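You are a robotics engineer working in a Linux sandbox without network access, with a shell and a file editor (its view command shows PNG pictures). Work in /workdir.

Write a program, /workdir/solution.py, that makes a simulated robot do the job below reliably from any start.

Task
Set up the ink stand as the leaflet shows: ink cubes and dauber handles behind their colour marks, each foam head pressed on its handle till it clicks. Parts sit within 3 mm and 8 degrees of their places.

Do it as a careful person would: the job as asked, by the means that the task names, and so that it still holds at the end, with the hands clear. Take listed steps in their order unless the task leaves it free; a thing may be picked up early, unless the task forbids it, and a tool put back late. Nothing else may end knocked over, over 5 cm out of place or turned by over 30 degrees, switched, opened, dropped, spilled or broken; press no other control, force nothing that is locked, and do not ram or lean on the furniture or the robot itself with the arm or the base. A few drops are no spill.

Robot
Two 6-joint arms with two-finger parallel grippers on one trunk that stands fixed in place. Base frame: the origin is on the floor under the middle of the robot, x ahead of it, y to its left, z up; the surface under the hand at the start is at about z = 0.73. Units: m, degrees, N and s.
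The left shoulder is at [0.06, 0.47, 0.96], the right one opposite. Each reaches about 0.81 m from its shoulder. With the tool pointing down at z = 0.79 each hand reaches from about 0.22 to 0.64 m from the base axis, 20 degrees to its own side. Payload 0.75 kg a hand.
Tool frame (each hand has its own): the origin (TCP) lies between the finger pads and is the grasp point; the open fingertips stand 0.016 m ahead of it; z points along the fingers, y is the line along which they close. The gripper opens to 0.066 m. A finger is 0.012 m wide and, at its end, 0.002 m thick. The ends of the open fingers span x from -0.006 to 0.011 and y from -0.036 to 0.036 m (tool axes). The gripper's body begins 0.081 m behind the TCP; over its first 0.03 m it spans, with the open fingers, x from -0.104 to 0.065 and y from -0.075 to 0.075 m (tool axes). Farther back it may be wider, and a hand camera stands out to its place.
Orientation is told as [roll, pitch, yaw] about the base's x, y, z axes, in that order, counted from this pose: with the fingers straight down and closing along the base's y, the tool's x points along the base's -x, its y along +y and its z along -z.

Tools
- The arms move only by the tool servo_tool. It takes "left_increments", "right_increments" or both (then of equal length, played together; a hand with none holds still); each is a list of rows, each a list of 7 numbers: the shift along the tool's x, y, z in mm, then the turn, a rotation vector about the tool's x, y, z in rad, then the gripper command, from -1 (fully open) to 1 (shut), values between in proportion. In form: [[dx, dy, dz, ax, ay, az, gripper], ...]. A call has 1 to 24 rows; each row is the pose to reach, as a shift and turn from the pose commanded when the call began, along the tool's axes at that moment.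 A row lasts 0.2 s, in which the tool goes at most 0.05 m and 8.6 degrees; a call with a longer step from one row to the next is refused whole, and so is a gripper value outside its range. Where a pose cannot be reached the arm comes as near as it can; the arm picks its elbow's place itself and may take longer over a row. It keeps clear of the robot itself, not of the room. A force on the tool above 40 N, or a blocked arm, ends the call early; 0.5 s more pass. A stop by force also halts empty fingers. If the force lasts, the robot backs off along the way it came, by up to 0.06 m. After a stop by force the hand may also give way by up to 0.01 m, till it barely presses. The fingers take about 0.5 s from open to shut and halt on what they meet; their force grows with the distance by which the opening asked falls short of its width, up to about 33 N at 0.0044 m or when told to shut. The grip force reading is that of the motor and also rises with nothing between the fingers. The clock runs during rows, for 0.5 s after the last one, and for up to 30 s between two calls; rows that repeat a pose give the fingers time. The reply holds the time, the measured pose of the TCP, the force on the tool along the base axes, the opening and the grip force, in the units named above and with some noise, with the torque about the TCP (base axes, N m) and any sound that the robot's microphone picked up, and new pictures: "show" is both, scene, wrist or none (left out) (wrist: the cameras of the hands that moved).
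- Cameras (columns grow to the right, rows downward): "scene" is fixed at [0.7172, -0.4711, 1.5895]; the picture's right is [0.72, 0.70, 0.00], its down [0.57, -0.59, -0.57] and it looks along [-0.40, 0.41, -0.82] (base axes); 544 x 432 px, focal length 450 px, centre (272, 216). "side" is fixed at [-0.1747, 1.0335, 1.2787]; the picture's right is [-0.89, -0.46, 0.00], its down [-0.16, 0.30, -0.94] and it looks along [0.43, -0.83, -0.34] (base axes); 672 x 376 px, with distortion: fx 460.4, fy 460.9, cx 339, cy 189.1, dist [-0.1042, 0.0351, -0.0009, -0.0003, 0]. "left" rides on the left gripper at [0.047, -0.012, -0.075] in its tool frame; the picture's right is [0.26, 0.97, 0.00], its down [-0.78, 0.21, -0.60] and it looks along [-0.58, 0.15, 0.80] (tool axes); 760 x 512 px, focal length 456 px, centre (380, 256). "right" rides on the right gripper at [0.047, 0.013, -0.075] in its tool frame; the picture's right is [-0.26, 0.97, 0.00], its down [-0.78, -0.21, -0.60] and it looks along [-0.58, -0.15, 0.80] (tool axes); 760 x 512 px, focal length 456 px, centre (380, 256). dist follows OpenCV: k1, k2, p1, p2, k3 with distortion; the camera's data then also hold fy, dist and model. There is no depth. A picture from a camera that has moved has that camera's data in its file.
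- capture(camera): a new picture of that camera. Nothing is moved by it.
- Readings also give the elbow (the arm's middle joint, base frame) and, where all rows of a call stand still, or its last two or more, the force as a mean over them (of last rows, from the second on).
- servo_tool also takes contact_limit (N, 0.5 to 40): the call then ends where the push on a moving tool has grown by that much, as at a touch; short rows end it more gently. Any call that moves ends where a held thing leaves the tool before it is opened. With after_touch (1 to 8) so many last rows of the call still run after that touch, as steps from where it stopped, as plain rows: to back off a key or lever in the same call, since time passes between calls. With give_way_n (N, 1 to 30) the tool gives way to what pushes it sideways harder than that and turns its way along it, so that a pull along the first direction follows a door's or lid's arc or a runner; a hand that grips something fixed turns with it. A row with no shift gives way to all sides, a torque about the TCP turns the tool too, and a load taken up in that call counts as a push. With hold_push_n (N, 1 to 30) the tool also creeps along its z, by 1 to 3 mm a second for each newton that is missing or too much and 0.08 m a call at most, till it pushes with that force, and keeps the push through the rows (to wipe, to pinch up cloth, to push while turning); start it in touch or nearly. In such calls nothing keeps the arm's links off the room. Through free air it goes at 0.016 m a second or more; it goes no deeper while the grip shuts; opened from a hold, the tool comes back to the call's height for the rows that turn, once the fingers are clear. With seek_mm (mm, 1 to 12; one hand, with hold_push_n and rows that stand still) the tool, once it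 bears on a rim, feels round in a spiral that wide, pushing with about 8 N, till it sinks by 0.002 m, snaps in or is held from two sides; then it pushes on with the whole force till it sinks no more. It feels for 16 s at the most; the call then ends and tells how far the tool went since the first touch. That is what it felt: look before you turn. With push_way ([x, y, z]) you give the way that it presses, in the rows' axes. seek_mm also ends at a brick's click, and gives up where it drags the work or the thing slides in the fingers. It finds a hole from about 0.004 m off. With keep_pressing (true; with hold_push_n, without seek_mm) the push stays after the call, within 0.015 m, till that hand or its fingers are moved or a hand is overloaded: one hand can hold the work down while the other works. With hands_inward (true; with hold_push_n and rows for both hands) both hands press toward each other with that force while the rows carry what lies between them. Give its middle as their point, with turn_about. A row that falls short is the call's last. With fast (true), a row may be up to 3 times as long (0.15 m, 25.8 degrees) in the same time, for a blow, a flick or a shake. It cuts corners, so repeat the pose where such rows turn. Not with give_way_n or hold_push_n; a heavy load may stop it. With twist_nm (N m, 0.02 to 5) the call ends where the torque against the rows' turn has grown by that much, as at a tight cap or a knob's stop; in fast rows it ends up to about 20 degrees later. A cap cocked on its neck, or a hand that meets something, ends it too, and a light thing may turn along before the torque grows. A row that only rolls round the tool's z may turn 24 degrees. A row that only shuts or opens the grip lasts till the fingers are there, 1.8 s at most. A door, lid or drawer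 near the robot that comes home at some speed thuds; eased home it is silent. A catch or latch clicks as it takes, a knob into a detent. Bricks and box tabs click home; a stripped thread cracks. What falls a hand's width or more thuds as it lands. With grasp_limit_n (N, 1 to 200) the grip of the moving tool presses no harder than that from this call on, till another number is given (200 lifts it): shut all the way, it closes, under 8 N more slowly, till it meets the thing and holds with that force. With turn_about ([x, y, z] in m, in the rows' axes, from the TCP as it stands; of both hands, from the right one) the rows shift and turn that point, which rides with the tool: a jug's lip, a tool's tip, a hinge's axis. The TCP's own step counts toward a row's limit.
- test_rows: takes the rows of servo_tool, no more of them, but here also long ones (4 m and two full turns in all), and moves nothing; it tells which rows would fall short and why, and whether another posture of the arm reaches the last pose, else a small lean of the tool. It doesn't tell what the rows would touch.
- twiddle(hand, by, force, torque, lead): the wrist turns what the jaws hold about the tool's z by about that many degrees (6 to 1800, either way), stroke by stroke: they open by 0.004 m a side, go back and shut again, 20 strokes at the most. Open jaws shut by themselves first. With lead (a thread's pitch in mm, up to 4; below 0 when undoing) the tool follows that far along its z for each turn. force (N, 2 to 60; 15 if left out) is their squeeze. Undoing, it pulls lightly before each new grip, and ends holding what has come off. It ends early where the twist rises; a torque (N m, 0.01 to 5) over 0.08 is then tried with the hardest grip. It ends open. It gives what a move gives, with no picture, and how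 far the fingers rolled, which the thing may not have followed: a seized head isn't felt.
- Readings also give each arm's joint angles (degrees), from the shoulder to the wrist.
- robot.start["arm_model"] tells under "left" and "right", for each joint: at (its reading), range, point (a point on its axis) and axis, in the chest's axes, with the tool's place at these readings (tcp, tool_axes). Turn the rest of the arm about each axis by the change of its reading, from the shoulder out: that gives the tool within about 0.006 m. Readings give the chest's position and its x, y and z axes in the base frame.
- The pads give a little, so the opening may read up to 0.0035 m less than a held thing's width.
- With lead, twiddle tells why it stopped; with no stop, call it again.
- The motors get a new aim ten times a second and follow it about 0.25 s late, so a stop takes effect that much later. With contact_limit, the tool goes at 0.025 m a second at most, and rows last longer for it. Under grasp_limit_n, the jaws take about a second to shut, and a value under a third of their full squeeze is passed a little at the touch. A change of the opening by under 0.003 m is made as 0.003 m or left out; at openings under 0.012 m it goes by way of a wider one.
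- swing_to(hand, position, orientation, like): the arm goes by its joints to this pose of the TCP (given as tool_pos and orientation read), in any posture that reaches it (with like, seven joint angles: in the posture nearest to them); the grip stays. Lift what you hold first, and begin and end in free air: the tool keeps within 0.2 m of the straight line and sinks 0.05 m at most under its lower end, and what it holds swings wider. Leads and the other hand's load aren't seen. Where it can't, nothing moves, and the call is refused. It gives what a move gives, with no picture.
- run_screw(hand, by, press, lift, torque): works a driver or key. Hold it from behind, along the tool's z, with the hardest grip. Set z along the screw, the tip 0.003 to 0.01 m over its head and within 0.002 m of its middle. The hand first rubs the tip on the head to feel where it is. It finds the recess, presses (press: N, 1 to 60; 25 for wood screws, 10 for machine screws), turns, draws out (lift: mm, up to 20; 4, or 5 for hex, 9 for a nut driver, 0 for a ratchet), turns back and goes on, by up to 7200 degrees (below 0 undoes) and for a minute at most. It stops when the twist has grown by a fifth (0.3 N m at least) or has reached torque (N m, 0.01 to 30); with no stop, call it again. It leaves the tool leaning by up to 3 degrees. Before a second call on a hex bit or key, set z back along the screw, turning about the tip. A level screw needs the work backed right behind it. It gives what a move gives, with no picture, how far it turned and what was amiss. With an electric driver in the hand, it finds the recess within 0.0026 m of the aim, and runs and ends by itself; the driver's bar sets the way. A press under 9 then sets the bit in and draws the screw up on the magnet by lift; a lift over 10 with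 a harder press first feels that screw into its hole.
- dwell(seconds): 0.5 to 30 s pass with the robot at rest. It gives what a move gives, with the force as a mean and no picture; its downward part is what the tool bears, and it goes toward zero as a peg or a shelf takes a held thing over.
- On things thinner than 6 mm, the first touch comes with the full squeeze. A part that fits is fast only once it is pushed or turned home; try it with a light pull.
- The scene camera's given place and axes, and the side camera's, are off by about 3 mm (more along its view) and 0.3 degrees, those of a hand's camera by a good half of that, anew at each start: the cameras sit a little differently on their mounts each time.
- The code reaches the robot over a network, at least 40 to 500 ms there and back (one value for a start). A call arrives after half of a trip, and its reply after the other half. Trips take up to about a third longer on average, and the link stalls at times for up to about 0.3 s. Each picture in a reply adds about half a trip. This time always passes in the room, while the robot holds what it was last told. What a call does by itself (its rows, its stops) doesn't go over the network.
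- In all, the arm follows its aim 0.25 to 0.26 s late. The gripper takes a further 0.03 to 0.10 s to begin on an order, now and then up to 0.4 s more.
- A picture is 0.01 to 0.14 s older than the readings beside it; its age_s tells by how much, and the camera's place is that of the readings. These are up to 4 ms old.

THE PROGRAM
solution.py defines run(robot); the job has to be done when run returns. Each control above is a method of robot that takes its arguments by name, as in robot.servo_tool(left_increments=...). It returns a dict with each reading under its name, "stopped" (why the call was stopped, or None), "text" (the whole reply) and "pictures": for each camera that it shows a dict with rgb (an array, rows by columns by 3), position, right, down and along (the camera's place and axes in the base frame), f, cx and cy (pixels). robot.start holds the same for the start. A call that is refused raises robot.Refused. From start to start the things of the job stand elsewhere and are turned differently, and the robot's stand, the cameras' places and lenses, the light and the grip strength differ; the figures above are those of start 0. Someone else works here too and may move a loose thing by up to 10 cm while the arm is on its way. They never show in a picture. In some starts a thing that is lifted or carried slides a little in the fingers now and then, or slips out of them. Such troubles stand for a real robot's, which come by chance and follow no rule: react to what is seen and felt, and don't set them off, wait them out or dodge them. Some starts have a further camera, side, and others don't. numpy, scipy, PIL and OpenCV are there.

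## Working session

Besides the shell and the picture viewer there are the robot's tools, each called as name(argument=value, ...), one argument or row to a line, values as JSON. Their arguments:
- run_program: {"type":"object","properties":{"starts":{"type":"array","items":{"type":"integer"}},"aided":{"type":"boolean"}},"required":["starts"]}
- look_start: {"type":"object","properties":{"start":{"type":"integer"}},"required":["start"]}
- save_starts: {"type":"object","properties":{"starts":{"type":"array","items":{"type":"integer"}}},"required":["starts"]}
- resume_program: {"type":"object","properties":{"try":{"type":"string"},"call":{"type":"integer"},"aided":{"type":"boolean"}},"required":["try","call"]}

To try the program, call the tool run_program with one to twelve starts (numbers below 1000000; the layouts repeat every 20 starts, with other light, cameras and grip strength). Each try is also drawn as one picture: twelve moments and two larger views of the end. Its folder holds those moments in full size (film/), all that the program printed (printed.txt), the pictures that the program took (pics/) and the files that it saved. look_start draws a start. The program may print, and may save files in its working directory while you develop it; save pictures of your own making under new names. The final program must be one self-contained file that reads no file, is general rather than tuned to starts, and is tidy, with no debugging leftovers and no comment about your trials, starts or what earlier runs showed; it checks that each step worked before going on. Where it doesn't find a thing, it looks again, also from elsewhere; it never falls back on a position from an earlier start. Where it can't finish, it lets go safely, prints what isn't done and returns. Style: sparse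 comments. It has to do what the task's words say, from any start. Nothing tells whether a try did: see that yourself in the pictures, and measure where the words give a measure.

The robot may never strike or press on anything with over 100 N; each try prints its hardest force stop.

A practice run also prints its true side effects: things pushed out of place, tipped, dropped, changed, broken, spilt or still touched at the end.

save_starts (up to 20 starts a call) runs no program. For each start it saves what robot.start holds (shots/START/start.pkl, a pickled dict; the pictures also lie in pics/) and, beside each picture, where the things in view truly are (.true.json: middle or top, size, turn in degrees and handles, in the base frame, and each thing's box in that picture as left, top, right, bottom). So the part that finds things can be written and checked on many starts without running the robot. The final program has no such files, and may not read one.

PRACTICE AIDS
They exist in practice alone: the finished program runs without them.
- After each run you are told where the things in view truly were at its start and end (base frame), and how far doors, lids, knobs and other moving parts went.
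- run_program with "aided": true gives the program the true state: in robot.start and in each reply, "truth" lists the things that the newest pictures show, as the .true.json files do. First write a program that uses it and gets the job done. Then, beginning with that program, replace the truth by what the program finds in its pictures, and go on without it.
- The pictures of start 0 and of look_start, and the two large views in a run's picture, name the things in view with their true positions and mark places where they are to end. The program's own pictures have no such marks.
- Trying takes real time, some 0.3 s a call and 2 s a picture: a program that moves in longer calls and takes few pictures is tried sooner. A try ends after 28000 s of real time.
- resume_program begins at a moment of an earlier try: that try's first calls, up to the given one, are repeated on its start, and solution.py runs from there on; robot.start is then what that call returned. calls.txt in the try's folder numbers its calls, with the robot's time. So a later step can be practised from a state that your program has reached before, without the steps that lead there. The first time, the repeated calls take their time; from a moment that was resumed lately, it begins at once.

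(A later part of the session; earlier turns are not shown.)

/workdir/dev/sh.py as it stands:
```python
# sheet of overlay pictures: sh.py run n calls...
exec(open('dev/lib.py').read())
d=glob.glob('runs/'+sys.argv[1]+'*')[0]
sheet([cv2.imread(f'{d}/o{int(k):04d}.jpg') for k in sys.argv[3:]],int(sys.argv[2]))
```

```bash
cd /workdir && cat src/d_hand.py && cat src/e_plan.py
```

```text
# ---------------------------------------------------------------- one arm

OPEN, REACH, SHAKE = 0.066, 0.603, 1.5 * DEG


class Trouble(Exception):
    """A step did not work out."""


class Stopped(Trouble):
    """The robot ended a move early."""


def tool_axes(heading, tilt):
    """Fingers down, leant by tilt toward the heading; the camera is on the other side."""
    return rot(EZ * heading) @ rot(-EY * tilt) @ DOWN


class Hand:
    """Moves the true tool pose in the mat's frame, making up for the joints' sag and friction."""
    SAG = np.array([0, 2.45, 2.0, 8, 3, 0]) * DEG  # per metre of lever
    FRICTION = np.array([[0.11, 0.03, 0.05, 0.04, 0.03, 0], [0, 1.3, 0.4, 0, 0, 0]]) * DEG
    STIFFNESS = np.array([230, 230, 230, 100, 230, 230])

    def __init__(self, robot, side):
        self.robot, self.side, self.sign = robot, side, 1 if side == 'left' else -1
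        self.chain, self.clicked = Chain(robot.start, side), False
        self.read(robot.start)
        self.aim, self.grip, self.slack = self.q, -1.0, np.eye(4)
        self.bias, self.lag, self.drive, self.wanted = np.zeros(6), np.zeros(6), np.zeros(6), self.q
        self.cal = Calibration(self.chain, inv(self.chain.fk(self.q)) @ camera_pose(robot.start['pictures'][side]))
        self.view = self.develop(robot.start)
        # Rows count from the commanded pose, so command one that is known.
        here = {key: list(robot.start[f'{side}_{name}']) for key, name in
                (('position', 'tool_pos'), ('orientation', 'orientation'), ('like', 'joint angles'))}
        with contextlib.suppress(robot.Refused):
            self.read(robot.swing_to(hand=side, **here))

    def __str__(self):
        return f'{self.side} hand'

    def read(self, reply):
        R = Rotation.from_euler('xyz', reply[self.side + '_orientation'], degrees=True).as_matrix() @ DOWN
        q = np.radians(reply[self.side + '_joint angles'])[JOINTS]
        exact = self.chain.ik(pose(reply[self.side + '_tool_pos'], R), q)
        self.q, self.width, self.reply = q if exact is None else exact, reply[self.side + '_width'], reply
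        self.clicked |= bool(re.search(r'heard:.*(snap|click)', reply.get('text', '')))

    @property
    def tool(self):
        return self.slack @ self.cal.tool(self.q)

    @property
    def shoulder(self):
        return apply(self.cal.foot(), self.chain.shoulder)

    def stretch(self, T):
        return norm(T[:3, 3] - self.chain.hand_length * T[:3, 2] - self.shoulder)

    def joints(self, T, near=None):
        """Joint readings at which the tool is at T, or None if that is out of easy reach."""
        if not 0.17 < self.stretch(T) < REACH:
            return None
        if near is None:
            wrist = T[:3, 3] - self.chain.hand_length * T[:3, 2] - self.shoulder
            swing, heading = np.arctan2(wrist[1], wrist[0]), np.arctan2(-T[0, 1], T[1, 1])
            near = np.array([-self.sign * swing, 30 * DEG, 80 * DEG, 0, 60 * DEG, self.sign * wrap(heading - swing)])
        q = self.cal.joints(inv(self.slack) @ T, near)
        return q if q is not None and self.leeway(q) > 0 else None

    def leeway(self, q):
        """How far the joints are from their stops, and the wrist from lining up."""
        stops = ((q[:, None] - self.chain.limits) * (1, -1)).min()
        return min(stops - 1.5 * DEG, q[4] - 14 * DEG, 80 * DEG - abs(q[3]))

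    def aim_for(self, q, drive):
        """What to command so that the joints, coming from the side that drive tells, stop at q."""
        T, axes, points = self.chain.frames(q)
        lever = np.cross(axes, apply(T, -0.1 * EZ) - points)[:, 2]
        return q + self.SAG * lever - self.bias + drive * (self.FRICTION[0] + self.FRICTION[1] * abs(lever) + self.lag)

    def play(self, aims, **options):
        """Command these joint angles, one row each."""
        for k in range(0, len(aims), 24):
            back = inv(self.chain.fk(self.aim))
            steps = [back @ self.chain.fk(q) for q in aims[k:k + 24]]
            rows = [[*map(float, np.r_[T[:3, 3] / MM, log(T[:3, :3])]), float(self.grip)] for T in steps]
            try:
                self.read(self.robot.servo_tool(**{self.side + '_increments': rows}, **options))
            except self.robot.Refused as refusal:
                raise Trouble(f'a move of the {self} was refused: {refusal}') from None
            self.aim = self.q if self.reply['stopped'] else aims[k:k + 24][-1]
            if self.reply['stopped']:
                raise Stopped(f'the {self} was stopped: {self.reply["stopped"]}')

    def follow(self, corners, pace=0.035, shake=0.0):
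        """Go through these joint readings in rows of at most the pace (m); a last shake eases the friction."""
        corners = np.array([self.q, *corners])
        poses = [self.chain.fk(q) for q in corners]
        gaps = [diff(b, a) for a, b in zip(poses, poses[1:])]
        gaps = [max(norm(d[:3]), 0.33 * norm(d[3:]), 0.2 * np.abs(b - a).max(), 1e-6)
                for d, a, b in zip(gaps, corners, corners[1:])]
        way = np.r_[0, np.cumsum(gaps)]
        count = int(np.ceil(way[-1] / pace)) + (way[-1] > 0.012) + (way[-1] > 0.06)
        strides = np.minimum(np.minimum(np.arange(1, count + 1), np.arange(count, 0, -1)), 2)
        marks = way[-1] * np.cumsum(strides) / strides.sum()
        path = np.array([np.interp(marks, way, c) for c in corners.T]).T
        aims, stuck, drive = [], self.q, np.zeros(6)
        for q in path:
            moving = np.abs(q - stuck) > 0.04 * DEG
            drive, stuck = np.where(moving, np.sign(q - stuck), drive), np.where(moving, q, stuck)
            aims.append(self.aim_for(q, drive))
        self.drive, self.wanted = drive, path[-1]
        self.play(self.spaced(aims) + [aims[-1] + np.eye(6)[5] * shake * k for k in ((1, -1, 0, 0) if shake else [0])])

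    def spaced(self, aims):
        out = [self.aim]
        for q in aims:
            d = diff(self.chain.fk(q), self.chain.fk(out[-1]))
            count = int(max(norm(d[:3]) / 0.044, norm(d[3:]) / (7.6 * DEG))) + 1
            out += list(np.linspace(out[-1], q, count + 1)[1:])
        return out[1:]

    def within_reach(self, T):
        while self.stretch(T) > REACH - MM:
            T = shifted(T, MM * unit((self.shoulder - T[:3, 3]) * (1, 1, 0)))
        return T

    def rise(self, T, q, height):
        """Joint readings from T up to the height, drawing in toward the shoulder at the end of the reach."""
        path = [q]
        for z in np.linspace(T[2, 3], height, max(int(np.ceil((height - T[2, 3]) / 0.015)), 0) + 1)[1:]:
            T = self.within_reach(shifted(T, EZ * (z - T[2, 3])))
            q = self.joints(T, q)
            if q is None:
                break
            path.append(q)
        return path

    def lift(self, by):
        self.follow(self.rise(self.tool, self.q, self.tool[2, 3] + by), 0.02)

    def move(self, T, pace=0.02, shake=SHAKE):
        """Go to T in a straight line."""
        start, path = self.tool, [self.q]
        d = diff(T, start)
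        for t in np.linspace(0, 1, int(norm(d[:3]) / 0.02) + 2)[1:]:
            path.append(self.joints(self.within_reach(nudged(start, t * d)), path[-1]))
            if path[-1] is None or self.stretch(T) > REACH + 0.003:
                raise Trouble(f'the {self} cannot reach')
        self.follow(path[1:], pace, shake)

    def settle(self, T, tolerance, points=np.zeros((1, 3)), tries=4):
        """Go to T till the points (tool frame) are within the tolerance sideways, and thrice that in height."""
        for _ in range(tries):
            self.move(T)
            miss = np.clip(self.q - self.wanted, -0.6 * DEG, 0.6 * DEG)
            self.bias += 0.2 * abs(self.drive) * miss
            self.lag = np.clip(self.lag - 0.12 * self.drive * miss, -0.3 * DEG, 0.5 * DEG)
            trace('  settle', mm((apply(self.tool, points) - apply(T, points)).mean(0)), deg(diff(self.tool, T)[3:]))  #D
            if norm((apply(T, points) - apply(self.tool, points)) * (1, 1, 0.33), axis=1).max() < tolerance:
                return

    def press(self, T, force):
        """Aim beyond T by as much as the soft joints need to push down there with this force."""
        q = self.joints(self.within_reach(T), self.q)
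        if q is None:
            raise Trouble(f'the {self} cannot reach')
        aim = self.aim_for(q, 0) - force * self.chain.jacobian(q)[1][2] / self.STIFFNESS
        self.play(self.spaced([(aim + self.aim) / 2, aim]) + [aim])

    def set_width(self, width):
        self.grip = 1 - 2 * np.clip(width, 0, OPEN) / OPEN
        self.play([self.aim] * 3)

    def develop(self, reply):
        view = View(reply['pictures'][self.side], None)
        view.q = self.q
        view.side = self.side  #D
        view.hidden = silhouette(view.at(self.cal.mount()), fingers(self.width), 14 if self.cal.count < 8 else 11)
        self.cal.locate(view, self.q)
        return view

    def look(self):
        self.play([self.aim], show='wrist')
        self.view = self.develop(self.reply)
        self.trust(self.view)
        return self.view

    def trust(self, view):
        self.slack = view.T @ inv(self.cal.tool(self.q) @ self.cal.mount())


# ---------------------------------------------------------------- planning grasps and ways

def lattice(*spans, step):
    return np.array(list(itertools.product(*(np.linspace(a, b, int((b - a) / step + 1.99)) for a, b in spans))))


# The gripper's body is a cross: the finger rail, a block ahead of it and the camera's stalk behind.
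BODY = MM * np.vstack([lattice((-32, 32), (-75, 75), (-79, -79), step=10),
                       lattice((-112, 60), (-26, 26), (-86, -86), step=10),
                       lattice((-120, 45), (-45, 45), (-115, -115), step=22)])
CAMERA = MM * lattice((-12, 12), (-12, 12), (-20, 0), step=11)


@functools.lru_cache
def hand_points(hand, width):
    """Points on the hand in its tool frame, with the room that each should have."""
    d = np.arange(0, 97, 4.0)
    x0, x1, y = np.maximum(-6 - 0.36 * d, -30), np.minimum(11 + 0.27 * d, 30), np.minimum(2 + 0.36 * d, 26)
    jaws = MM * np.vstack([np.c_[x0 + s * (x1 - x0), side * (width / MM / 2 + t * y), 16 - d] for side in (-1, 1)
                           for s, t in ((0, 0), (1, 0), (0, 1), (0.33, 1), (0.67, 1), (1, 1))])
    P = np.vstack([jaws, BODY, apply(hand.cal.nominal_mount, CAMERA)])
    return P, np.clip(-0.06 * P[:, 2], 0, 0.005)


@functools.cache
def load_points(shape):
    P = np.vstack([c + lattice(*zip(-h, h), step=0.011) for c, h in zip(shape.centres, shape.halves)])
    return P[shape.distance(P) < 0.002]


def clearance(P, things, most=0.025):
    d, low, high = np.full(P.shape[:-1], most), P.reshape(-1, 3).min(0) - most, P.reshape(-1, 3).max(0) + most
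    for thing in things:
        corners = thing.corners
        if (corners.max(0) > low).all() and (corners.min(0) < high).all():
            d = np.minimum(d, thing.distance(P, most))
    return d


def twins(shape, T):
    """Poses of the shape that look like T."""
    return [T @ flat_pose(0, 0, 0, a) for a in np.arange(0, 2 * np.pi - 1e-6, shape.period or 20 * DEG)]


def nearest_twin(shape, T, to):
    turn = yaw_of(inv(T) @ to)
    return T @ flat_pose(0, 0, 0, turn - (wrap(turn, shape.period) if shape.period else 0))


@dataclass
class Hold:
    """How a shape is taken and put in (mm)."""
    point: tuple  # where the pads go
    depth: float  # how far the fingertips reach past that point
    width: float
    gaps: tuple  # opening beyond the width, when taking and when letting go
    entry: float  # how deep it goes into its place
    shifts: tuple = (0,)
    headings: tuple = (0,)


HOLDS = {
    BASE: Hold((0, POCKET_Y, 22.5), 3, 12.4, (16, 14), 0, shifts=(0, -46, 46), headings=(90, 270)),
    RAIL: Hold((0, 0, 7), 4.5, 32, (24, 16), PIN_TOP - POST, shifts=(0, -25, 25, -50, 50, -75, 75, -100, 100)),
    HANDLE: Hold((0, 0, 64), 9, 24, (24, 12), POST + RAIL_HEIGHT - FLOOR),
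    HEAD: Hold((0, 0, 7), 4.5, 26.8, (24, 10), PEG_TOP - COLLAR),
    CUBE: Hold((0, 0, 17), 6, 32, (22, 8), DECK - FLOOR)}
TILTS = (0, 8, -8, 15, -15, 21, -22, 26, -30, 30, 34, 38)
APPROACH = 0.04


@dataclass
class Plan:
    hand: Hand
    grasp: np.ndarray  # the tool in the thing's frame
    width: float
    start: np.ndarray  # the thing where it is taken
    end: np.ndarray  # and where it is put
    cost: float


@functools.cache
def grasps(shape):
    """Tool poses in the shape's frame, each with its cost."""
    hold, found = HOLDS[shape], []
    for tilt, shift, heading in itertools.product(TILTS, hold.shifts, hold.headings):
        grasp = pose(MM * np.add(hold.point, (shift, 0, 0)), tool_axes(heading * DEG, tilt * DEG))
        grasp = grasp @ pose(MM * np.array([-2.5, 0, hold.depth - 16]))
        if hold.depth < 7:
            grasp = shifted(grasp, EZ * MM * (8.5 * abs(np.sin(tilt * DEG)) - hold.depth * (1 - np.cos(tilt * DEG))))
        found.append(((tilt / 20) ** 2 + (shift / 65) ** 2, grasp))
    return sorted(found, key=lambda g: g[0])


def pose_cost(hand, scene, thing, poses, width):
    """Cost of passing these tool poses around the thing; infinite if out of reach or too tight."""
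    stretch = max(hand.stretch(T) for T in poses)
    q = hand.joints(poses[0]) if stretch < REACH - 0.005 else None
    if q is None or abs(q[5]) > 160 * DEG or any(hand.joints(T, q) is None for T in poses[1:]):
        return np.inf
    P, margin = hand_points(hand, width)
    W, body = np.array([apply(T, P) for T in poses]), P[:, 2] < -0.045
    room = min((scene.clearance(W, [thing]) - margin).min(), (clearance(W[0, body], [thing]) - margin[body]).min(),
               W[0, body, 2].min() - 0.005)
    if room < 0.001:
        return np.inf
    wants = (0.012 - room) / 0.007, (stretch - REACH + 0.025) / 0.011, 1.5 - hand.leeway(q) / (2 * DEG), abs(q[5]) / 3
    return np.sum(np.maximum(wants, 0) ** 2)


def take_cost(hand, scene, thing, grasp, T):
    """The cost of taking the thing at T, and the opening to do it with."""
    hold, tool, best = HOLDS[thing.shape], T @ grasp, (np.inf, 0)
    poses = [tool, tool @ pose(-EZ * APPROACH), shifted(tool, EZ * 0.04)]
    for share, extra in ((1, 0), (0.6, 1.5), (0.35, 4)):
        if extra < best[0]:
            width = (hold.width + share * hold.gaps[0]) * MM
            best = min(best, (extra + pose_cost(hand, scene.without(thing), Thing(thing.shape, T), poses, width), width))
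    return best


def put_cost(hand, scene, thing, grasp, T):
    hold, tool = HOLDS[thing.shape], T @ grasp
    poses = [tool, shifted(tool, EZ * (hold.entry * MM + 0.015))]
    return pose_cost(hand, scene.without(thing), Thing(thing.shape, T), poses, (hold.width + hold.gaps[1]) * MM)


def plan_move(hands, scene, thing, start, goal, limit=np.inf):
    """The cheapest way for one hand to take the thing at the start and put it at the goal."""
    best = None
    for (cost, grasp), hand in itertools.product(grasps(thing.shape), hands):
        if cost >= limit:
            break
        puts = [(put_cost(hand, scene, thing, grasp, T), T) for T in twins(thing.shape, goal)]
        puts = [put for put in puts if cost + put[0] < limit]
        for T in twins(thing.shape, start) if puts else []:
            take, width = take_cost(hand, scene, thing, grasp, T)
            for put, end in puts:
                total = cost + take + put + (yaw_of(end @ inv(T)) / (1.0 if thing.shape.period else 2.5)) ** 2
                if total < limit:
                    limit, best = total, Plan(hand, grasp, width, T, end, total)
    return best


def free_spots(scene, thing, step=0.03):
    """Upright poses on the mat with room all round."""
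    (low, high), yaw = scene.bounds, yaw_of(scene.base.T)
    spots = [flat_pose(x, y, 0, yaw + turn) for x, y in lattice(*zip(low + 0.018, high - 0.018), step=step)
             for turn in ((0, 45 * DEG) if thing.shape is CUBE else (0,))]
    W = np.array([apply(T, load_points(thing.shape)) for T in spots])
    inside = ((W[..., :2] > low - 0.003) & (W[..., :2] < high + 0.003)).all((1, 2))
    return list(itertools.compress(spots, inside & (scene.clearance(W, [thing]).min(1) > 0.02)))


def plan_step(hands, scene, thing, handicaps):
    """The move that takes the thing to its place, or the first of two by way of a free spot on the mat."""
    def strain(hand, T):
        return max(hand.stretch(pose(T[:3, 3], DOWN)) - 0.54, 0)

    best, limit, goal = None, np.inf, scene.place_of(thing)
    for hand in hands:
        extra = handicaps.get(hand, 0)
        if plan := plan_move([hand], scene, thing, thing.T, goal, limit - extra):
            best, limit = plan, plan.cost + extra
    limit -= 2
    spots = free_spots(scene, thing) if limit > 1 else []
    for first, second in itertools.product(hands, repeat=2):
        extra = handicaps.get(second, 0)
        spots.sort(key=lambda T: strain(first, T) ** 2 + strain(second, T) ** 2
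                   + 0.01 * (norm((T - thing.T)[:2, 3]) ** 2 + norm((T - goal)[:2, 3]) ** 2))
        for spot in spots[:6]:
            rest = plan_move([second], scene, thing, spot, goal, limit - extra)
            if plan := rest and plan_move([first], scene, thing, thing.T, spot, limit - extra - rest.cost):
                best, limit = plan, plan.cost + rest.cost + extra
    return best


def plan_put(hand, scene, thing, grasp, goals):
    """Of these goals and their twins, the one that suits this hold best."""
    here = hand.tool @ inv(grasp)
    ends = [T for goal in goals for T in twins(thing.shape, goal)]
    costs = [put_cost(hand, scene, thing, grasp, T) + norm(diff(T, here) * (5, 5, 5, 0.7, 0.7, 0.7)) ** 2 for T in ends]
    return ends[np.argmin(costs)] if ends and min(costs) < np.inf else None


def plan_drag(hands, scene):
    """A short shift of the base, if that makes its places much easier to reach."""
    def effort(T):
        other = copy.copy(scene)
        other.things = [Thing(BASE, T)]
        parts = [Thing(shape, None, colour) for shape in (HEAD, CUBE) for colour in range(6)]
        other.things += [Thing(HEAD, other.place_of(part)) for part in parts[:6]]
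        total = 0
        for part in parts:
            goal, best = other.place_of(part), 20
            clear = other.without(other.things[1 + part.colour]) if part.shape is HEAD else other
            for (cost, grasp), hand in itertools.product(grasps(part.shape), hands):
                if cost < best:
                    best = min(best, cost + min(put_cost(hand, clear, part, grasp, T) for T in twins(part.shape, goal)))
            total += max(best - 2, 0)
        return total

    base, best = scene.base, None
    rails = [t for t in scene.things if t.shape is RAIL and not t.seated]
    limit = effort(base.T) - 4
    trace('effort', round(limit + 4, 1))  #D
    for length, way in itertools.product((0.025, 0.042), np.arange(90, 271, 45) * DEG) if limit > 0 else []:
        goal = pose(scene.home + rot(EZ * way) @ EX * length, base.T[:3, :3])
        W = apply(goal, load_points(BASE))
        if scene.clearance(W, scene.stand).min() > 0.01 and clearance(W, rails, 0.04).min() > 0.028:
            total = effort(goal)
            plan = total < limit and plan_move(hands, scene, base, base.T, goal)
            trace('  drag', mm(length), deg(way), round(total, 1), plan and round(plan.cost, 1))  #D
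            if plan:
                best, limit = plan, total
    return best


def plan_way(hand, scene, goal, load=None):
    """Joint readings that lead up, across and down to the goal, as low as is safe."""
    P, margin = hand_points(hand, hand.width)
    if load is not None:
        L = apply(inv(hand.tool) @ load.T, load_points(load.shape))
        P, margin = np.vstack([P, L]), np.r_[margin, np.zeros(len(L))]
    here, last, best = hand.tool, hand.joints(goal), (0.003, None)
    if last is None:
        raise Trouble(f'the {hand} cannot reach')
    lowest = min(here[2, 3], goal[2, 3])
    if norm((here - goal)[:2, 3]) > 0.05:  # keep above the loose parts, wherever they may have got to
        tallest = max([t.shape.high[2] for t in scene.things if not t.seated and t is not load] + [0])
        lowest = max(lowest, tallest + 0.012 + here[2, 3] - apply(here, P[P[:, 2] > -0.02])[:, 2].min())
    for height in lowest + np.arange(0, 0.2, 0.01):
        up, down = hand.rise(here, hand.q, height), hand.rise(goal, last, height)
        count = int(np.abs(up[-1] - down[-1]).max() / (2 * DEG)) + 2
        across = np.linspace(up[-1], down[-1], count)
        poses = [hand.slack @ hand.cal.tool(q) for q in across]
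        W = np.array([apply(T, P) for T in poses])
        way = np.r_[0, np.cumsum(norm(np.diff(W, axis=0), axis=-1).max(1))]
        wanted = np.clip(0.004 + 0.2 * np.minimum(way, way[-1] - way + 0.02), 0, 0.012)
        room = np.minimum(scene.clearance(W, [load]), W[..., 2]) - margin
        room = (room.min(1) - wanted).min() + 0.012
        if room > best[0]:
            best = room, [*up[1:], *across[1:-1], *down[::-1]]
        if room >= 0.012:
            break
    if best[1] is None:
        raise Trouble(f'the {hand} finds no free way')
    trace('  way', hand, 'height', mm(height), 'room', mm(best[0]))  #D
    return best[1]
```

```bash
cd /workdir && cat src/b_things.py && cat src/c_find.py
```

```text
# ---------------------------------------------------------------- shapes (in mm)

def box(x, y, z0, z1, length, width):
    return x, y, (z0 + z1) / 2, length / 2, width / 2, (z1 - z0) / 2, 0


def rod(x, y, z0, z1, radius):
    return x, y, (z0 + z1) / 2, radius, radius, (z1 - z0) / 2, 1


def line(a, b, step=3.0, inset=1.5):
    """Edge samples as rows of point and tangent."""
    a, d = np.array(a, float), np.subtract(b, a, dtype=float)
    t = np.linspace(inset, norm(d) - inset, max(2, int(norm(d) / step + 0.01)))
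    return np.c_[a + t[:, None] * unit(d), np.tile(unit(d), (len(t), 1))]


def frame(x, y, z, length, width, step=3.0, inset=1.5):
    corners = [(x + i * length / 2, y + j * width / 2, z) for i, j in ((1, 1), (-1, 1), (-1, -1), (1, -1))]
    return np.vstack([line(corners[k - 1], corners[k], step, inset) for k in range(4)])


def ring(x, y, z, radius, step=2.0):
    a = np.linspace(0, 2 * np.pi, int(2 * np.pi * radius / step), endpoint=False)
    return np.c_[x + radius * np.cos(a), y + radius * np.sin(a), z + 0 * a, -np.sin(a), np.cos(a), 0 * a]


def flanks(eye, x, y, z0, z1, radius):
    d = eye[:2] - (x, y)
    if norm(d) < 1.2 * radius:
        return np.zeros((0, 6))
    sides = np.arctan2(d[1], d[0]) + np.array([-1, 1]) * np.arccos(radius / norm(d))
    feet = np.c_[x + radius * np.cos(sides), y + radius * np.sin(sides)]
    return np.vstack([line((*p, z0), (*p, z1), 2.0, 1.0) for p in feet])


def dome(eye, z, radius, height):
    scale = np.array([radius, radius, height])
    d = (eye - EZ * z) / scale
    edge = ring(0, 0, 1 / norm(d), np.sqrt(1 - 1 / (d @ d)), 0.12).reshape(-1, 3) @ turn_onto(EZ, d).T
    edge = (edge * scale).reshape(-1, 6) + (0, 0, z, 0, 0, 0)
    return edge[edge[:, 2] > z]


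class Shape:
    def __init__(self, name, solids, edges, period=0.0, rods=(), domes=(), paint=()):
        self.name, self.period, self.rods, self.domes = name, period, rods, domes
        self.edges, self.paint = np.vstack(edges), np.array(paint) * MM
        solids = np.array(solids, float)
        self.centres, self.halves, self.round = solids[:, :3] * MM, solids[:, 3:6] * MM, solids[:, 6] > 0
        self.low, self.high = (self.centres - self.halves).min(0), (self.centres + self.halves).max(0)
        self.corners = np.array(list(itertools.product(*zip(self.low, self.high))))

    def outline(self, eye):
        rows = np.vstack([self.edges] + [flanks(eye / MM, *r) for r in self.rods]
                         + [dome(eye / MM, *d) for d in self.domes])
        return rows[:, :3] * MM, rows[:, 3:]

    def distance(self, P):
        d = np.abs(P[..., None, :] - self.centres)
        d[..., self.round, :2] = norm(d[..., self.round, :2], axis=-1, keepdims=True) * (1, 0)
        d -= self.halves
        return (norm(np.maximum(d, 0), axis=-1) + np.minimum(d.max(-1), 0)).min(-1)


COLOURS = ('red', 'orange', 'yellow', 'green', 'blue', 'purple')
SLOTS = 46.0 * (np.arange(6) - 2.5)
PINS = (-148.0, 148.0)
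RAIL_Y, POCKET_Y, MARK_Y = 36.0, -24.0, -50.8
FLOOR, DECK, POST, PIN_TOP = 18.0, 24.8, 36.0, 53.0
RAIL_HEIGHT, COLLAR, PEG_TOP = 12.0, 66.0, 71.5

BASE = Shape(
    'base',
    [box(0, 0, 0, FLOOR, 320, 120), box(0, -30.5, FLOOR, DECK, 320, 59)]
    + [rod(x, RAIL_Y, FLOOR, POST, 8) for x in PINS] + [rod(x, RAIL_Y, POST, PIN_TOP, 4) for x in PINS],
    [frame(0, 0, 0, 319.7, 119.7, 6), frame(0, -30.4, DECK, 319.7, 59, 6)]
    + [line((-160, 59.9, 17.8), (160, 59.9, 17.8), 6)] + [line((x, 0, 17.8), (x, 60, 17.8)) for x in (-159.9, 159.9)]
    + [frame(x, POCKET_Y, DECK, 33.6, 33.6) for x in SLOTS] + [frame(x, MARK_Y, DECK, 32.3, 10.6, 3, 4) for x in SLOTS]
    + [ring(x, RAIL_Y, z, r) for x in PINS for z, r in ((FLOOR, 7.9), (POST, 7.9), (PIN_TOP, 2.6))],
    2 * np.pi, rods=[(x, RAIL_Y, *r) for x in PINS for r in ((FLOOR, POST, 7.9), (POST, PIN_TOP - 2, 3.9))])
RAIL = Shape(
    'rail', [box(0, 0, 0, RAIL_HEIGHT, 320, 32)],
    [frame(0, 0, z, 319.8, 31.8, 4) for z in (0, 11.8)]
    + [ring(x, 0, 11.8, 9.3) for x in SLOTS] + [ring(x, 0, 11.8, 4.6) for x in PINS], np.pi)
HANDLE = Shape(
    'handle', [rod(0, 0, 0, 58, 8.5), rod(0, 0, 58, 62, 10), rod(0, 0, 62, COLLAR, 12), rod(0, 0, COLLAR, PEG_TOP, 4)],
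    [ring(0, 0, z, r, 1.7) for z, r in ((1.6, 8.5), (36.2, 8.5), (62, 12), (COLLAR, 12), (COLLAR, 3.95), (PEG_TOP, 2.8))],
    rods=[(0, 0, 2, 57, 8.5), (0, 0, COLLAR, PEG_TOP - 1, 3.95)],
    paint=np.vstack([ring(0, 0, z, 8.5)[:, :3] for z in (40, 44, 48, 52)]))
HEAD = Shape(
    'head', [rod(0, 0, 0, 8.7, 13.3), rod(0, 0, 8.7, 17, 12.9), rod(0, 0, 17, 21, 9.8), rod(0, 0, 21, 23.5, 5)],
    [ring(0, 0, 0, 13.65), ring(0, 0, 9, 13.1, 1.5)], rods=[(0, 0, 0, 9, 13.65)], domes=[(15, 13.2, 9.25)],
    paint=np.vstack([ring(0, 0, z, r)[:, :3] for z, r in ((15, 13.2), (19, 11.9), (22, 8.6))]))
CUBE = Shape(
    'cube', [box(0, 0, 0, 23, 31.6, 31.6)],
    [frame(0, 0, z, s, s, 2.5, 3) for z, s in ((1.5, 32.1), (12, 31.5), (22.4, 32), (23.2, 27.5), (23.2, 23.45))]
    + [line((x, y, 2), (x, y, 21)) for x in (-15.6, 15.6) for y in (-15.6, 15.6)], np.pi / 2,
    paint=np.vstack([frame(0, 0, z, s, s, 3, 3)[:, :3] for z, s in ((17, 32), (23.2, 19))]))


class Thing:
    def __init__(self, shape, T, colour=None):
        self.shape, self.T, self.colour = shape, T, colour
        self.seated, self.paint, self.score, self.proud = False, None, 0.0, 0.0

    def __str__(self):
        return self.shape.name if self.colour is None else f'{COLOURS[self.colour]} {self.shape.name}'

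    @property
    def middle(self):
        return apply(self.T, (self.shape.low + self.shape.high) / 2)

    @property
    def corners(self):
        return apply(self.T, self.shape.corners)

    def distance(self, P, within=0.0):
        """Signed distance of points; those farther off than `within` only get that much."""
        L = apply(inv(self.T), P)
        near = ((L > self.shape.low - within) & (L < self.shape.high + within)).all(-1)
        d = np.full(L.shape[:-1], within)
        d[near] = np.minimum(self.shape.distance(L[near]), within)
        return d


# Convex pieces of a finger in the tool frame, as (x, inner y, outer y, z), y counted from the opening.
FINGER = MM * np.array([
    [(-2, 0, 1.5, 16), (8, 0, 2, 16.5), (21, 4, 26, -43), (-30, 9.5, 24, -50), (-24.5, 6, 24, -61.5)],
    [(15, 4, 20, -35), (26, 4.5, 25, -44), (29, 4.5, 25, -52.5), (23, 4.5, 24, -62.5), (-24, 6, 24, -62)],
    [(20.5, 4.5, 25, -61.5), (19.5, 4.5, 26, -72), (0, 4.5, 24, -75), (-20, 6, 24, -75), (-20, 6, 24, -61)]])


def silhouette(view, bodies, margin):
    """Mask of these convex bodies, each given by points."""
    mask = np.zeros(view.hidden.shape, 'u1')
    for P in bodies:
        cv2.fillConvexPoly(mask, cv2.convexHull(np.clip(view.project(P), -9000, 9000).astype('i4')), 1)
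    return cv2.dilate(mask, cv2.getStructuringElement(cv2.MORPH_ELLIPSE, (2 * margin + 1,) * 2)) > 0


def fingers(width):
    return [np.vstack([np.c_[piece[:, 0], side * (width / 2 + piece[:, k]), piece[:, 3]] for k in (1, 2)])
            for piece in FINGER for side in (-1, 1)]


# ---------------------------------------------------------------- fitting shapes to pictures

STEPS = MM * np.r_[1.5, 3, np.arange(5, 30, 3), np.arange(32, 170, 5)]


def unhidden(view, W, things):
    along = W[:, None] + STEPS[:, None] * unit(view.eye - W)[:, None]
    free = np.ones(len(W), bool)
    if len(W):
        low, high = along.min((0, 1)), along.max((0, 1))
        for thing in things:
            if (thing.corners.max(0) > low).all() and (thing.corners.min(0) < high).all():
                free &= thing.distance(along).min(-1) > -0.3 * MM
    return free


def in_sight(view, W, things):
    ok = view.sees(view.project(W))
    ok[ok] = unhidden(view, W[ok], things)
    return ok


def visible_edges(thing, view, things, test=in_sight):
    P, D = thing.shape.outline(apply(inv(thing.T), view.eye))
    ok = test(view, apply(thing.T, P), {thing, *things})
    return P[ok], D[ok]


def edge_geometry(view, T, P, D):
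    """World points, their pixels, the edges' normals in the picture and pixels per metre across them."""
    W = apply(T, P)
    N = np.cross(W - view.eye, D @ T[:3, :3].T)
    n = N @ view.T[:3, :2]
    gain = N / (norm(n, axis=1) * ((W - view.eye) @ view.T[:3, 2]) / view.f + 1e-15)[:, None]
    return W, view.project(W), unit(n), gain


def contrast(a, b):
    s = norm(a - b, axis=-1)
    return s * s / (s * s + 14 ** 2)


def square(span, step):
    k = np.arange(-span, span + step / 2, step)
    return np.array([(x, y, 0) for x in k for y in k])


def search(thing, views, things, shifts, turns=(0.0,), width=1.2, axis=EZ):
    """Of these shifts and turns, take the one with which the thing's edges meet the most contrast."""
    edges = [(view, *visible_edges(thing, view, things, unhidden)) for view in views]
    best = -np.inf, thing.T
    for turn in turns:
        T, score = nudged(thing.T, np.r_[0, 0, 0, turn * axis]), np.zeros(len(shifts))
        for view, P, D in edges:
            if len(P):
                every = slice(None, None, len(P) // 200 + 1)
                W, _, n, _ = edge_geometry(view, T, P[every], D[every])
                uv = view.project(W + shifts[:, None])
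                found = contrast(view.sample(uv + width * n), view.sample(uv - width * n))
                score += every.step * (view.sees(uv) * (found - 0.3)).sum(1)
        best = max(best, (score.max(), shifted(T, shifts[score.argmax()])), key=lambda b: b[0])
    thing.T = best[1]


def edge_offsets(view, uv, n, reach):
    """Offset of the likeliest edge along each normal, and its contrast."""
    s = np.arange(-reach - 1.5, reach + 1.6, 0.5)
    profile = view.sample(uv[:, None] + s[:, None] * n[:, None])
    slope, s = norm(profile[:, 4:] - profile[:, :-4], axis=-1), s[2:-2]
    peak = (slope[:, 1:-1] >= slope[:, :-2]) & (slope[:, 1:-1] > slope[:, 2:])
    strength = peak * contrast(slope[:, 1:-1, None], 0)
    k = (strength * np.sqrt(slope[:, 1:-1]) * np.exp(-2 * (s[1:-1] / reach) ** 2)).argmax(1)
    a, b, c = (slope[np.arange(len(k)), k + i] for i in range(3))
    return s[k + 1] + 0.25 * np.clip((a - c) / np.minimum(a - 2 * b + c, -1e-6), -1, 1), strength[np.arange(len(k)), k]


def laid_bare(thing, views, things, cover):
    """The share of the thing's edges that are found where the cover should hide them."""
    found = [np.full(3, 0.3)]
    for view in views:
        P, D = visible_edges(thing, view, things)
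        covered = ~unhidden(view, apply(thing.T, P), [cover])
        if covered.any():
            e, strength = edge_offsets(view, *edge_geometry(view, thing.T, P[covered], D[covered])[1:3], 3)
            found.append(strength * robust(e, 3))
    return np.concatenate(found).mean()


def stiffness(shift, turn, R=np.eye(3), arm=np.zeros(3)):
    """Information matrix of a pose known within these spreads (mm, degrees), along the axes R, at the end of an arm."""
    A = np.kron(np.eye(2), R.T) @ np.block([[np.eye(3), np.cross(arm, np.eye(3))], [np.zeros((3, 3)), np.eye(3)]])
    spread = np.maximum(np.r_[np.broadcast_to(shift, 3) * MM, np.broadcast_to(turn, 3) * DEG], 1e-6)
    return A.T @ np.diag(spread ** -2) @ A


LEVEL = stiffness((20, 20, 0), (0, 0, 17))


def fit(thing, views, things, info=LEVEL, reach=0.0025):
    """Refine the thing's pose on the edges in the views; gives the share of edges found, and their number."""
    prior = thing.T
    for k, share in enumerate((1, 0.7, 0.45, 0.25, 0.1, 0)):
        if k % 3 == 0:
            edges = [(view, *visible_edges(thing, view, things)) for view in views]
        rows = [np.zeros((0, 9))]
        for view, P, D in edges:
            if len(P):
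                W, uv, n, gain = edge_geometry(view, thing.T, P, D)
                pixels = np.clip(np.round(share * reach * view.f / np.median(norm(W - view.eye, axis=1))), 2, 14)
                rows.append(np.c_[gain, np.cross(W - thing.T[:3, 3], gain),
                                  np.transpose(edge_offsets(view, uv, n, pixels)), np.full(len(W), pixels)])
        rows = np.vstack(rows)
        J, (e, strength, pixels), x = rows[:, :6], rows[:, 6:].T, np.zeros(6)
        for _ in range(3):
            Jw = J * (strength * robust(e - J @ x, 0.7 * pixels))[:, None]
            x = np.linalg.solve(Jw.T @ J + info, Jw.T @ e + info @ diff(prior, thing.T))
        thing.T = nudged(thing.T, x)
    return np.sum(strength * robust(e - J @ x, 2.0)) / max(len(e), 1), len(e)


# ---------------------------------------------------------------- finding things

HUES = np.array([26, 52, 78, 147, 247, 318]) * DEG
HUE_SPREADS = np.array([11, 10, 11, 22, 22, 20]) * DEG
VIVID = np.array([0.35, 0.72, 0.6, 0.2, 0.25, 0.25])


def chroma(view):
    """Hue and saturation of each pixel as a complex number, with the mat as grey."""
    if view.chroma is None:
        r, g, b = cv2.split(np.log(cv2.GaussianBlur(view.rgb.astype('f4'), (0, 0), 1.0) + 8))
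        c = (r - g) + 1j * ((r + g) / 2 - b)
        grey = c[(np.abs(c) < 0.22) & (g > 4.3) & (g < 5.3) & ~view.hidden]
        view.chroma = c - (np.median(grey.real) + 1j * np.median(grey.imag) if len(grey) > 3000 else 0)
    return view.chroma


def nearest_colour(c):
    return np.abs(wrap(np.angle(c)[..., None] - HUES.astype('f4'))).argmin(-1)


def hue_misfit(c, colour):
    return (wrap(np.angle(c) - HUES[colour]) / HUE_SPREADS[colour]) ** 2


def patches(view, mask, least):
    mask = cv2.morphologyEx((mask & ~view.hidden).astype('u1'), cv2.MORPH_OPEN, np.ones((3, 3), 'u1'))
    count, labels, stats, middles = cv2.connectedComponentsWithStats(mask)
    return [(stats[k, 4], middles[k], labels, k) for k in range(1, count) if stats[k, 4] >= least]


def colour_spots(view):
    """(area, colour, pixel) of each vivid patch."""
    c = chroma(view)
    colour = nearest_colour(c)
    vivid = np.abs(c) > VIVID[colour]
    return [(area, k, uv) for k in range(6) for area, uv, *_ in patches(view, vivid & (colour == k), 40)]


def paint(thing, views, things):
    """Median chroma of the thing's painted faces, if they are in plain sight."""
    W, seen, sound = apply(thing.T, thing.shape.paint), [np.zeros(0)], [np.zeros(0, bool)]
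    steps = STEPS[:10, None]
    for view in views:
        plain = (thing.distance(W + steps[..., None] * unit(view.eye - W), 0.01) > 0.27 * steps - MM).all(0)
        u, v = np.round(view.project(W[plain & in_sight(view, W, things)])).astype(int).T
        seen.append(chroma(view)[v, u])
        sound.append(view.rgb[v, u].max(-1) < 250)
    seen, sound = np.concatenate(seen), np.concatenate(sound)
    seen = seen[sound] if sound.sum() >= 8 else seen
    return np.median(seen.real) + 1j * np.median(seen.imag) if len(seen) >= 6 else None


def facing(views, point, margin=-20):
    return [view for view in views if view.sees(view.project(point), margin)]


def find_base(views, riders=()):
    """Two colour marks at the right distance give a guess, which the edges must bear out."""
    guesses = []
    for view in views:
        marks = [(k, view.on_plane(uv, DECK * MM)[0]) for _, k, uv in colour_spots(view)]
        for (i, a), (j, b) in itertools.permutations(marks, 2):
            if i < j and abs(norm(b - a) - (SLOTS[j] - SLOTS[i]) * MM) < 0.003:
                T = flat_pose(*a[:2], 0, np.arctan2(*(b - a)[1::-1])) @ pose((-SLOTS[i] * MM, -MARK_Y * MM, 0))
                guesses.append(T)
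    votes = [sum(norm(diff(T, other) * (1, 1, 1, 0, 0, 0.1)) < 0.008 for other in guesses) for T in guesses]
    for k in np.argsort(votes)[::-1][:12]:
        base, others = Thing(BASE, guesses[k]), [Thing(t.shape, guesses[k] @ t.T) for t in riders]
        search(base, views, others, square(0.005, 0.00125), np.arange(-3, 3.1, 0.75) * DEG, 1.5)
        quality, count = fit(base, views, others)
        if quality > 0.58 and count > 250:
            return base
    return None


def find_rail(views, things):
    best = 0.62, None
    strips = []
    for view in views:
        c = chroma(view)
        brown = (np.abs(np.angle(c) - 50 * DEG) < 9 * DEG) & (np.abs(np.abs(c) - 0.55) < 0.3)
        strips += [(area, view, labels, k) for area, _, labels, k in patches(view, brown, 1500)]
    for _, view, labels, k in sorted(strips, key=lambda s: -s[0])[:10]:
        P = view.on_plane(np.argwhere(labels == k)[::7, ::-1], RAIL_HEIGHT * MM)
        (x, y), (a, b), turn = cv2.minAreaRect(P[:, :2].astype('f4'))
        if not (0.02 < min(a, b) < 0.05 and 0.06 < max(a, b) < 0.36):
            continue
        rail = Thing(RAIL, flat_pose(x, y, 0, (turn + 90 * (b > a)) * DEG))
        search(rail, [view], things, square(0.008, 0.002)[:, :2] @ [rail.T[:3, 1], 3 * rail.T[:3, 0]],
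               np.arange(-3, 3.1, 1) * DEG, 2.5)
        search(rail, views, things, np.arange(-0.15, 0.15, 0.001)[:, None] * rail.T[:3, 0], width=2)
        search(rail, views, things, square(0.004, 0.001), np.arange(-2, 2.1, 0.5) * DEG)
        quality, count = fit(rail, views, things)
        if count > 200 and quality > best[0]:
            best = quality, rail
    return best[1]


# Ways to lie on a flat top: shape, pose, symmetry about the vertical, height of the telling edges.
UPRIGHT = [(HANDLE, np.eye(4), 0, COLLAR * MM), (HEAD, np.eye(4), 0, 0.011), (CUBE, np.eye(4), np.pi / 2, 0.023)]


def edge_map(views, cells):
    """The views' edges, cast on a level grid, as complex numbers with twice the angle of their normal."""
    total, weight = np.zeros(cells.shape[:2], 'c8'), np.full(cells.shape[:2], 0.3, 'f4')
    for view in views:
        coarse = np.argwhere(view.sees(view.project(cells[::8, ::8]))) * 8
        if len(coarse):
            part = tuple(slice(max(a - 8, 0), b + 8) for a, b in zip(coarse.min(0), coarse.max(0)))
            uv = view.project(cells[part])
            seen, image = view.sees(uv), view.sample(uv)
            s = ((cv2.Sobel(image, cv2.CV_32F, 0, 1) + 1j * cv2.Sobel(image, cv2.CV_32F, 1, 0)) ** 2).sum(-1)
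            total[part] += seen * s / (np.abs(s) + 70 ** 2)
            weight[part] += seen
    return total / weight


def likely_poses(rest, level, views, area, things, count):
    shape, T, period, height = rest
    cells = np.stack(np.meshgrid(*(np.arange(a, b, MM) for a, b in area), [level + height], indexing='ij'), -1)[:, :, 0]
    edges, yaws, maps = edge_map(views, cells), np.arange(0, max(period, 1e-6), 6 * DEG), []
    P, D = shape.outline(apply(inv(T), EZ))
    top = np.abs(apply(T, P)[:, 2] - height) < (0.006 if period else 0.0025)
    for yaw in yaws:
        turned, kernel = flat_pose(0, 0, 0, yaw) @ T, np.zeros((91, 91), 'c8')
        along = D[top] @ turned[:2, :3].T @ (1, 1j)
        np.add.at(kernel, tuple(np.round(apply(turned, P[top])[:, :2] / MM + 45).astype(int).T), -along ** 2 / top.sum())
        maps.append(cv2.filter2D(edges.real, -1, kernel.real) + cv2.filter2D(edges.imag, -1, kernel.imag))
    score = np.max(maps, 0)
    peaks = np.argwhere((score == ndimage.maximum_filter(score, 13)) & (score > 0.08))
    for thing in things:
        peaks = peaks[thing.distance(cells[tuple(peaks.T)] * (1, 1, 0) + EZ * (level + 0.008), 0.007) > 0.006]
    return [flat_pose(*cells[i, j, :2], level, yaws[np.argmax([m[i, j] for m in maps])]) @ T
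            for i, j in sorted(peaks, key=lambda p: -score[tuple(p)])[:count]]


def rate(part, views, things):
    views = facing(views, part.middle)
    quality, count = fit(part, views, things)
    part.paint = paint(part, views, [t for t in things if t is not part])
    vivid = 0.8 if part.paint is None else min(1, 0.4 + abs(part.paint) / 0.4)
    part.score = quality * vivid * min(1, 0.5 + count / 120)
    return part.score


def overlap(a, b):
    return min(a.distance(apply(b.T, b.shape.centres), 0.02).min(), b.distance(apply(a.T, a.shape.centres), 0.02).min()) < 0.008


def find_parts(views, things, rests, area, count, level=0.0):
    """Loose parts in the area besides the known things, the surest first."""
    tries = [Thing(rest[0], T) for rest in rests for T in likely_poses(rest, level, views, area, things, count)]
    found = []
    for part in sorted(tries, key=lambda part: -rate(part, views, things)):
        if part.score > 0.4 and not any(overlap(part, other) for other in things + found):
            if rate(part, views, things + found) > 0.5:
                found.append(part)
    return found
```

```bash
cd /workdir && python dev/sh.py 025_start11075 2 387 396; cat dev/overlay.py; cat dev/lib.py; cat dev/ed.py
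```

```text
# ---- development overlay
import pickle, os, time
np.set_printoptions(precision=2, suppress=True, linewidth=220, legacy='1.25')
CALLS = [0]; SHOWN = [0]; T0 = time.time(); PLAYS = []
def mm(x): return np.round(np.asarray(x) * 1e3, 1)
def deg(x): return np.round(np.asarray(x) / DEG, 1)
def trace(*a):
    with open('trace.txt', 'a') as f: print(f'{CALLS[0]:4d} {time.time() - T0:4.0f}', *a, file=f)
def show(view, things):
    im = view.rgb[:, :, ::-1].copy()
    cs, _ = cv2.findContours(view.hidden.astype('u1'), cv2.RETR_LIST, cv2.CHAIN_APPROX_NONE)
    cv2.drawContours(im, cs, -1, (255, 0, 255), 1)
    for t in things:
        P, D = visible_edges(t, view, things)
        for u in view.project(apply(t.T, P)):
            cv2.circle(im, tuple((u * 16).astype(int)), 18, (255, 255, 0) if t.shape is not BASE else (255, 0, 0), -1, cv2.LINE_AA, 4)
    cv2.putText(im, str(CALLS[0]), (5, 500), 0, 0.8, (0, 255, 0), 2)
    cv2.imwrite(f'o{CALLS[0]:04d}.jpg', im, [cv2.IMWRITE_JPEG_QUALITY, 88])
    pickle.dump(dict(T=view.T, f=view.f, centre=view.centre, hidden=np.packbits(view.hidden), png=cv2.imencode('.png', view.rgb)[1],
                     things=[(t.shape.name, t.T, t.colour, t.seated) for t in things], q=getattr(view, 'q', None), side=getattr(view, 'side', None)), open(f'o{CALLS[0]:04d}.pkl', 'wb'))
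SHAPES = {s.name: s for s in (BASE, RAIL, HANDLE, HEAD, CUBE)}
class _P(pickle.Pickler):
    def persistent_id(self, o):
        if isinstance(o, Shape): return 'shape:' + o.name
        if isinstance(o, _Spy): return 'robot:'
        if isinstance(o, type) and globals().get(o.__name__) is o and o.__module__ == __name__: return 'class:' + o.__name__
def checkpoint(job):
    with open(f'state{CALLS[0]}.pkl', 'wb') as f: _P(f).dump(job)
    trace('checkpoint', CALLS[0])
def resumed(job, robot):
    path = '/workdir/dev/RESUME'
    if not os.path.exists(path): return job
    name = open(path).read().strip()
    class U(pickle.Unpickler):
        def persistent_load(self, k):
            kind, n = k.split(':')
            return SHAPES[n] if kind == 'shape' else robot if kind == 'robot' else globals()[n]
    CALLS[0] = int(name.split('state')[-1][:-4])
    return U(open('/workdir/' + name, 'rb')).load()
class _Spy:
    def __init__(self, robot): self._r = robot
    def __getattr__(self, k):
        v = getattr(self._r, k)
        if k in ('start', 'Refused'): return v
        def call(*a, **kw):
            CALLS[0] += 1
            r = v(*a, **kw)
            if r.get('stopped'): trace('STOP', r['stopped'])
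            heard = [l for l in r['text'].split('\n') if 'sound' in l or 'heard' in l]
            if heard: trace('SOUND', heard)
            return r
        return call
_follow = Hand.follow
def _f(self, corners, *a, **k):
    q0, sag = self.q, np.r_[self.bias, self.lag]
    _follow(self, corners, *a, **k)
    with open('moves.pkl', 'ab') as f: pickle.dump((CALLS[0], self.side, q0, np.array(corners), self.aim, self.q, sag, self.reply[self.side + '_ft_force']), f)
Hand.follow = _f
if os.path.exists('/workdir/dev/RESUME'):
    _init = Hand.__init__
    Hand.__init__ = lambda self, robot, side: None
_run = run
def run(robot):
    _run(_Spy(robot))
if os.path.exists('/workdir/dev/DROP'):
    DROPS = {}
    _travel = Job.travel
    def _t(self, goal):
        key = self.load and (self.load.shape.name, self.load.colour)
        if key not in DROPS: return _travel(self, goal)
        self.carry()
        path = plan_way(self.hand, self.scene, goal, self.load)
        self.hand.follow(path[:max(2, int(DROPS.pop(key) * len(path)))], 0.025)
        trace('FORCED DROP', key, mm(self.hand.tool[:3, 3]))
        self.hand.set_width(self.hand.width + 0.008); self.hand.set_width(0)
        raise Stopped('the held thing left the tool')
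    Job.travel = _t
    _run2 = run
    def run(robot):
        rng = np.random.default_rng(int(robot.start['pictures']['scene']['rgb'].sum()))
        for name in open('/workdir/dev/DROP').read().split():
            DROPS[name, int(rng.integers(6))] = rng.uniform(0.1, 1)
        _run2(robot)
import pickle,sys,time,glob,json
for _f in sorted(glob.glob('/workdir/src/*.py')): exec(compile(open(_f).read(),_f,'exec'))
np.set_printoptions(precision=3, suppress=True, linewidth=200)
def draw(view,things,scale=1,im=None,crop=None):
    im=cv2.resize(view.rgb[:,:,::-1],None,fx=scale,fy=scale,interpolation=cv2.INTER_CUBIC)
    cs,_=cv2.findContours(cv2.resize(view.hidden.astype('u1'),None,fx=scale,fy=scale,interpolation=0),cv2.RETR_LIST,cv2.CHAIN_APPROX_NONE)
    cv2.drawContours(im,cs,-1,(255,0,255),1)
    for t in things:
        P,D=visible_edges(t,view,things)
        for u in view.project(apply(t.T,P)):
            cv2.circle(im,tuple(((u+0.5)*scale*16-8).astype(int)),int(16*max(0.7,scale/3)),(255,255,0) if t.shape is not BASE else (255,0,0),-1,cv2.LINE_AA,4)
    if crop is not None:
        c=((view.project(crop[0])+0.5)*scale).astype(int); r=int(crop[1]*scale)
        im=cv2.copyMakeBorder(im,2*r,2*r,2*r,2*r,0); c=np.clip(c,-r,[760*scale+r,512*scale+r]).astype(int)
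        im=im[c[1]+r:c[1]+3*r,c[0]+r:c[0]+3*r]
    return im
def sheet(ims,n,name='v/a.png'):
    ims=list(ims); h=max(i.shape[0] for i in ims); w=max(i.shape[1] for i in ims)
    ims=[cv2.copyMakeBorder(i,0,h-i.shape[0],0,w-i.shape[1],0) for i in ims]
    while len(ims)%n: ims.append(np.zeros_like(ims[0]))
    cv2.imwrite('/workdir/'+name,np.vstack([np.hstack(ims[k:k+n]) for k in range(0,len(ims),n)]))
SHAPES={s.name:s for s in (BASE,RAIL,HANDLE,HEAD,CUBE)}
def trace(*a): pass
def show(*a): pass
def mm(x): return np.round(np.asarray(x)*1e3,1)
def deg(x): return np.round(np.asarray(x)/DEG,1)
def shot(run,k):
    d=pickle.load(open(glob.glob(f'/workdir/runs/{run}*')[0]+f'/o{k:04d}.pkl','rb'))
    v=View(dict(rgb=cv2.imdecode(d['png'],1),f=d['f'],cx=d['centre'][0]+.5,cy=d['centre'][1]+.5),d['T'])
    v.hidden=np.unpackbits(d['hidden']).reshape(v.hidden.shape)>0; v.q,v.side,v.locked=d['q'],d['side'],True
    things=[]
    for n,T,c,s in d['things']: t=Thing(SHAPES[n],T,c); t.seated=s; things.append(t)
    return v,things
def moves(path):
    f=open(path,'rb'); out=[]
    while True:
        try: out.append(pickle.load(f))
        except EOFError: return out
def state(run,k=None):
    d=glob.glob(f'/workdir/runs/{run}*')[0]
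    ks=sorted(int(f.split('state')[-1][:-4]) for f in glob.glob(d+'/state*.pkl'))
    k=ks[0] if k is None else max(x for x in ks if x<=k)
    class U(pickle.Unpickler):
        def persistent_load(self,key):
            kind,n=key.split(':')
            return SHAPES[n] if kind=='shape' else None if kind=='robot' else globals()[n]
    return U(open(f'{d}/state{k}.pkl','rb')).load()
def rep(path, *pairs):
    path = '/workdir/src/' + path; s = open(path).read()
    for a, b in zip(pairs[::2], pairs[1::2]):
        assert s.count(a) == 1, (s.count(a), a)
        s = s.replace(a, b)
    open(path, 'w').write(s)
def between(path, a, b, new):
    path = '/workdir/src/' + path; s = open(path).read()
    assert s.count(a) == 1, (s.count(a), a)
    i = s.index(a); j = s.index(b, i + 1) if b else len(s)
    open(path, 'w').write(s[:i] + new + s[j:])
```

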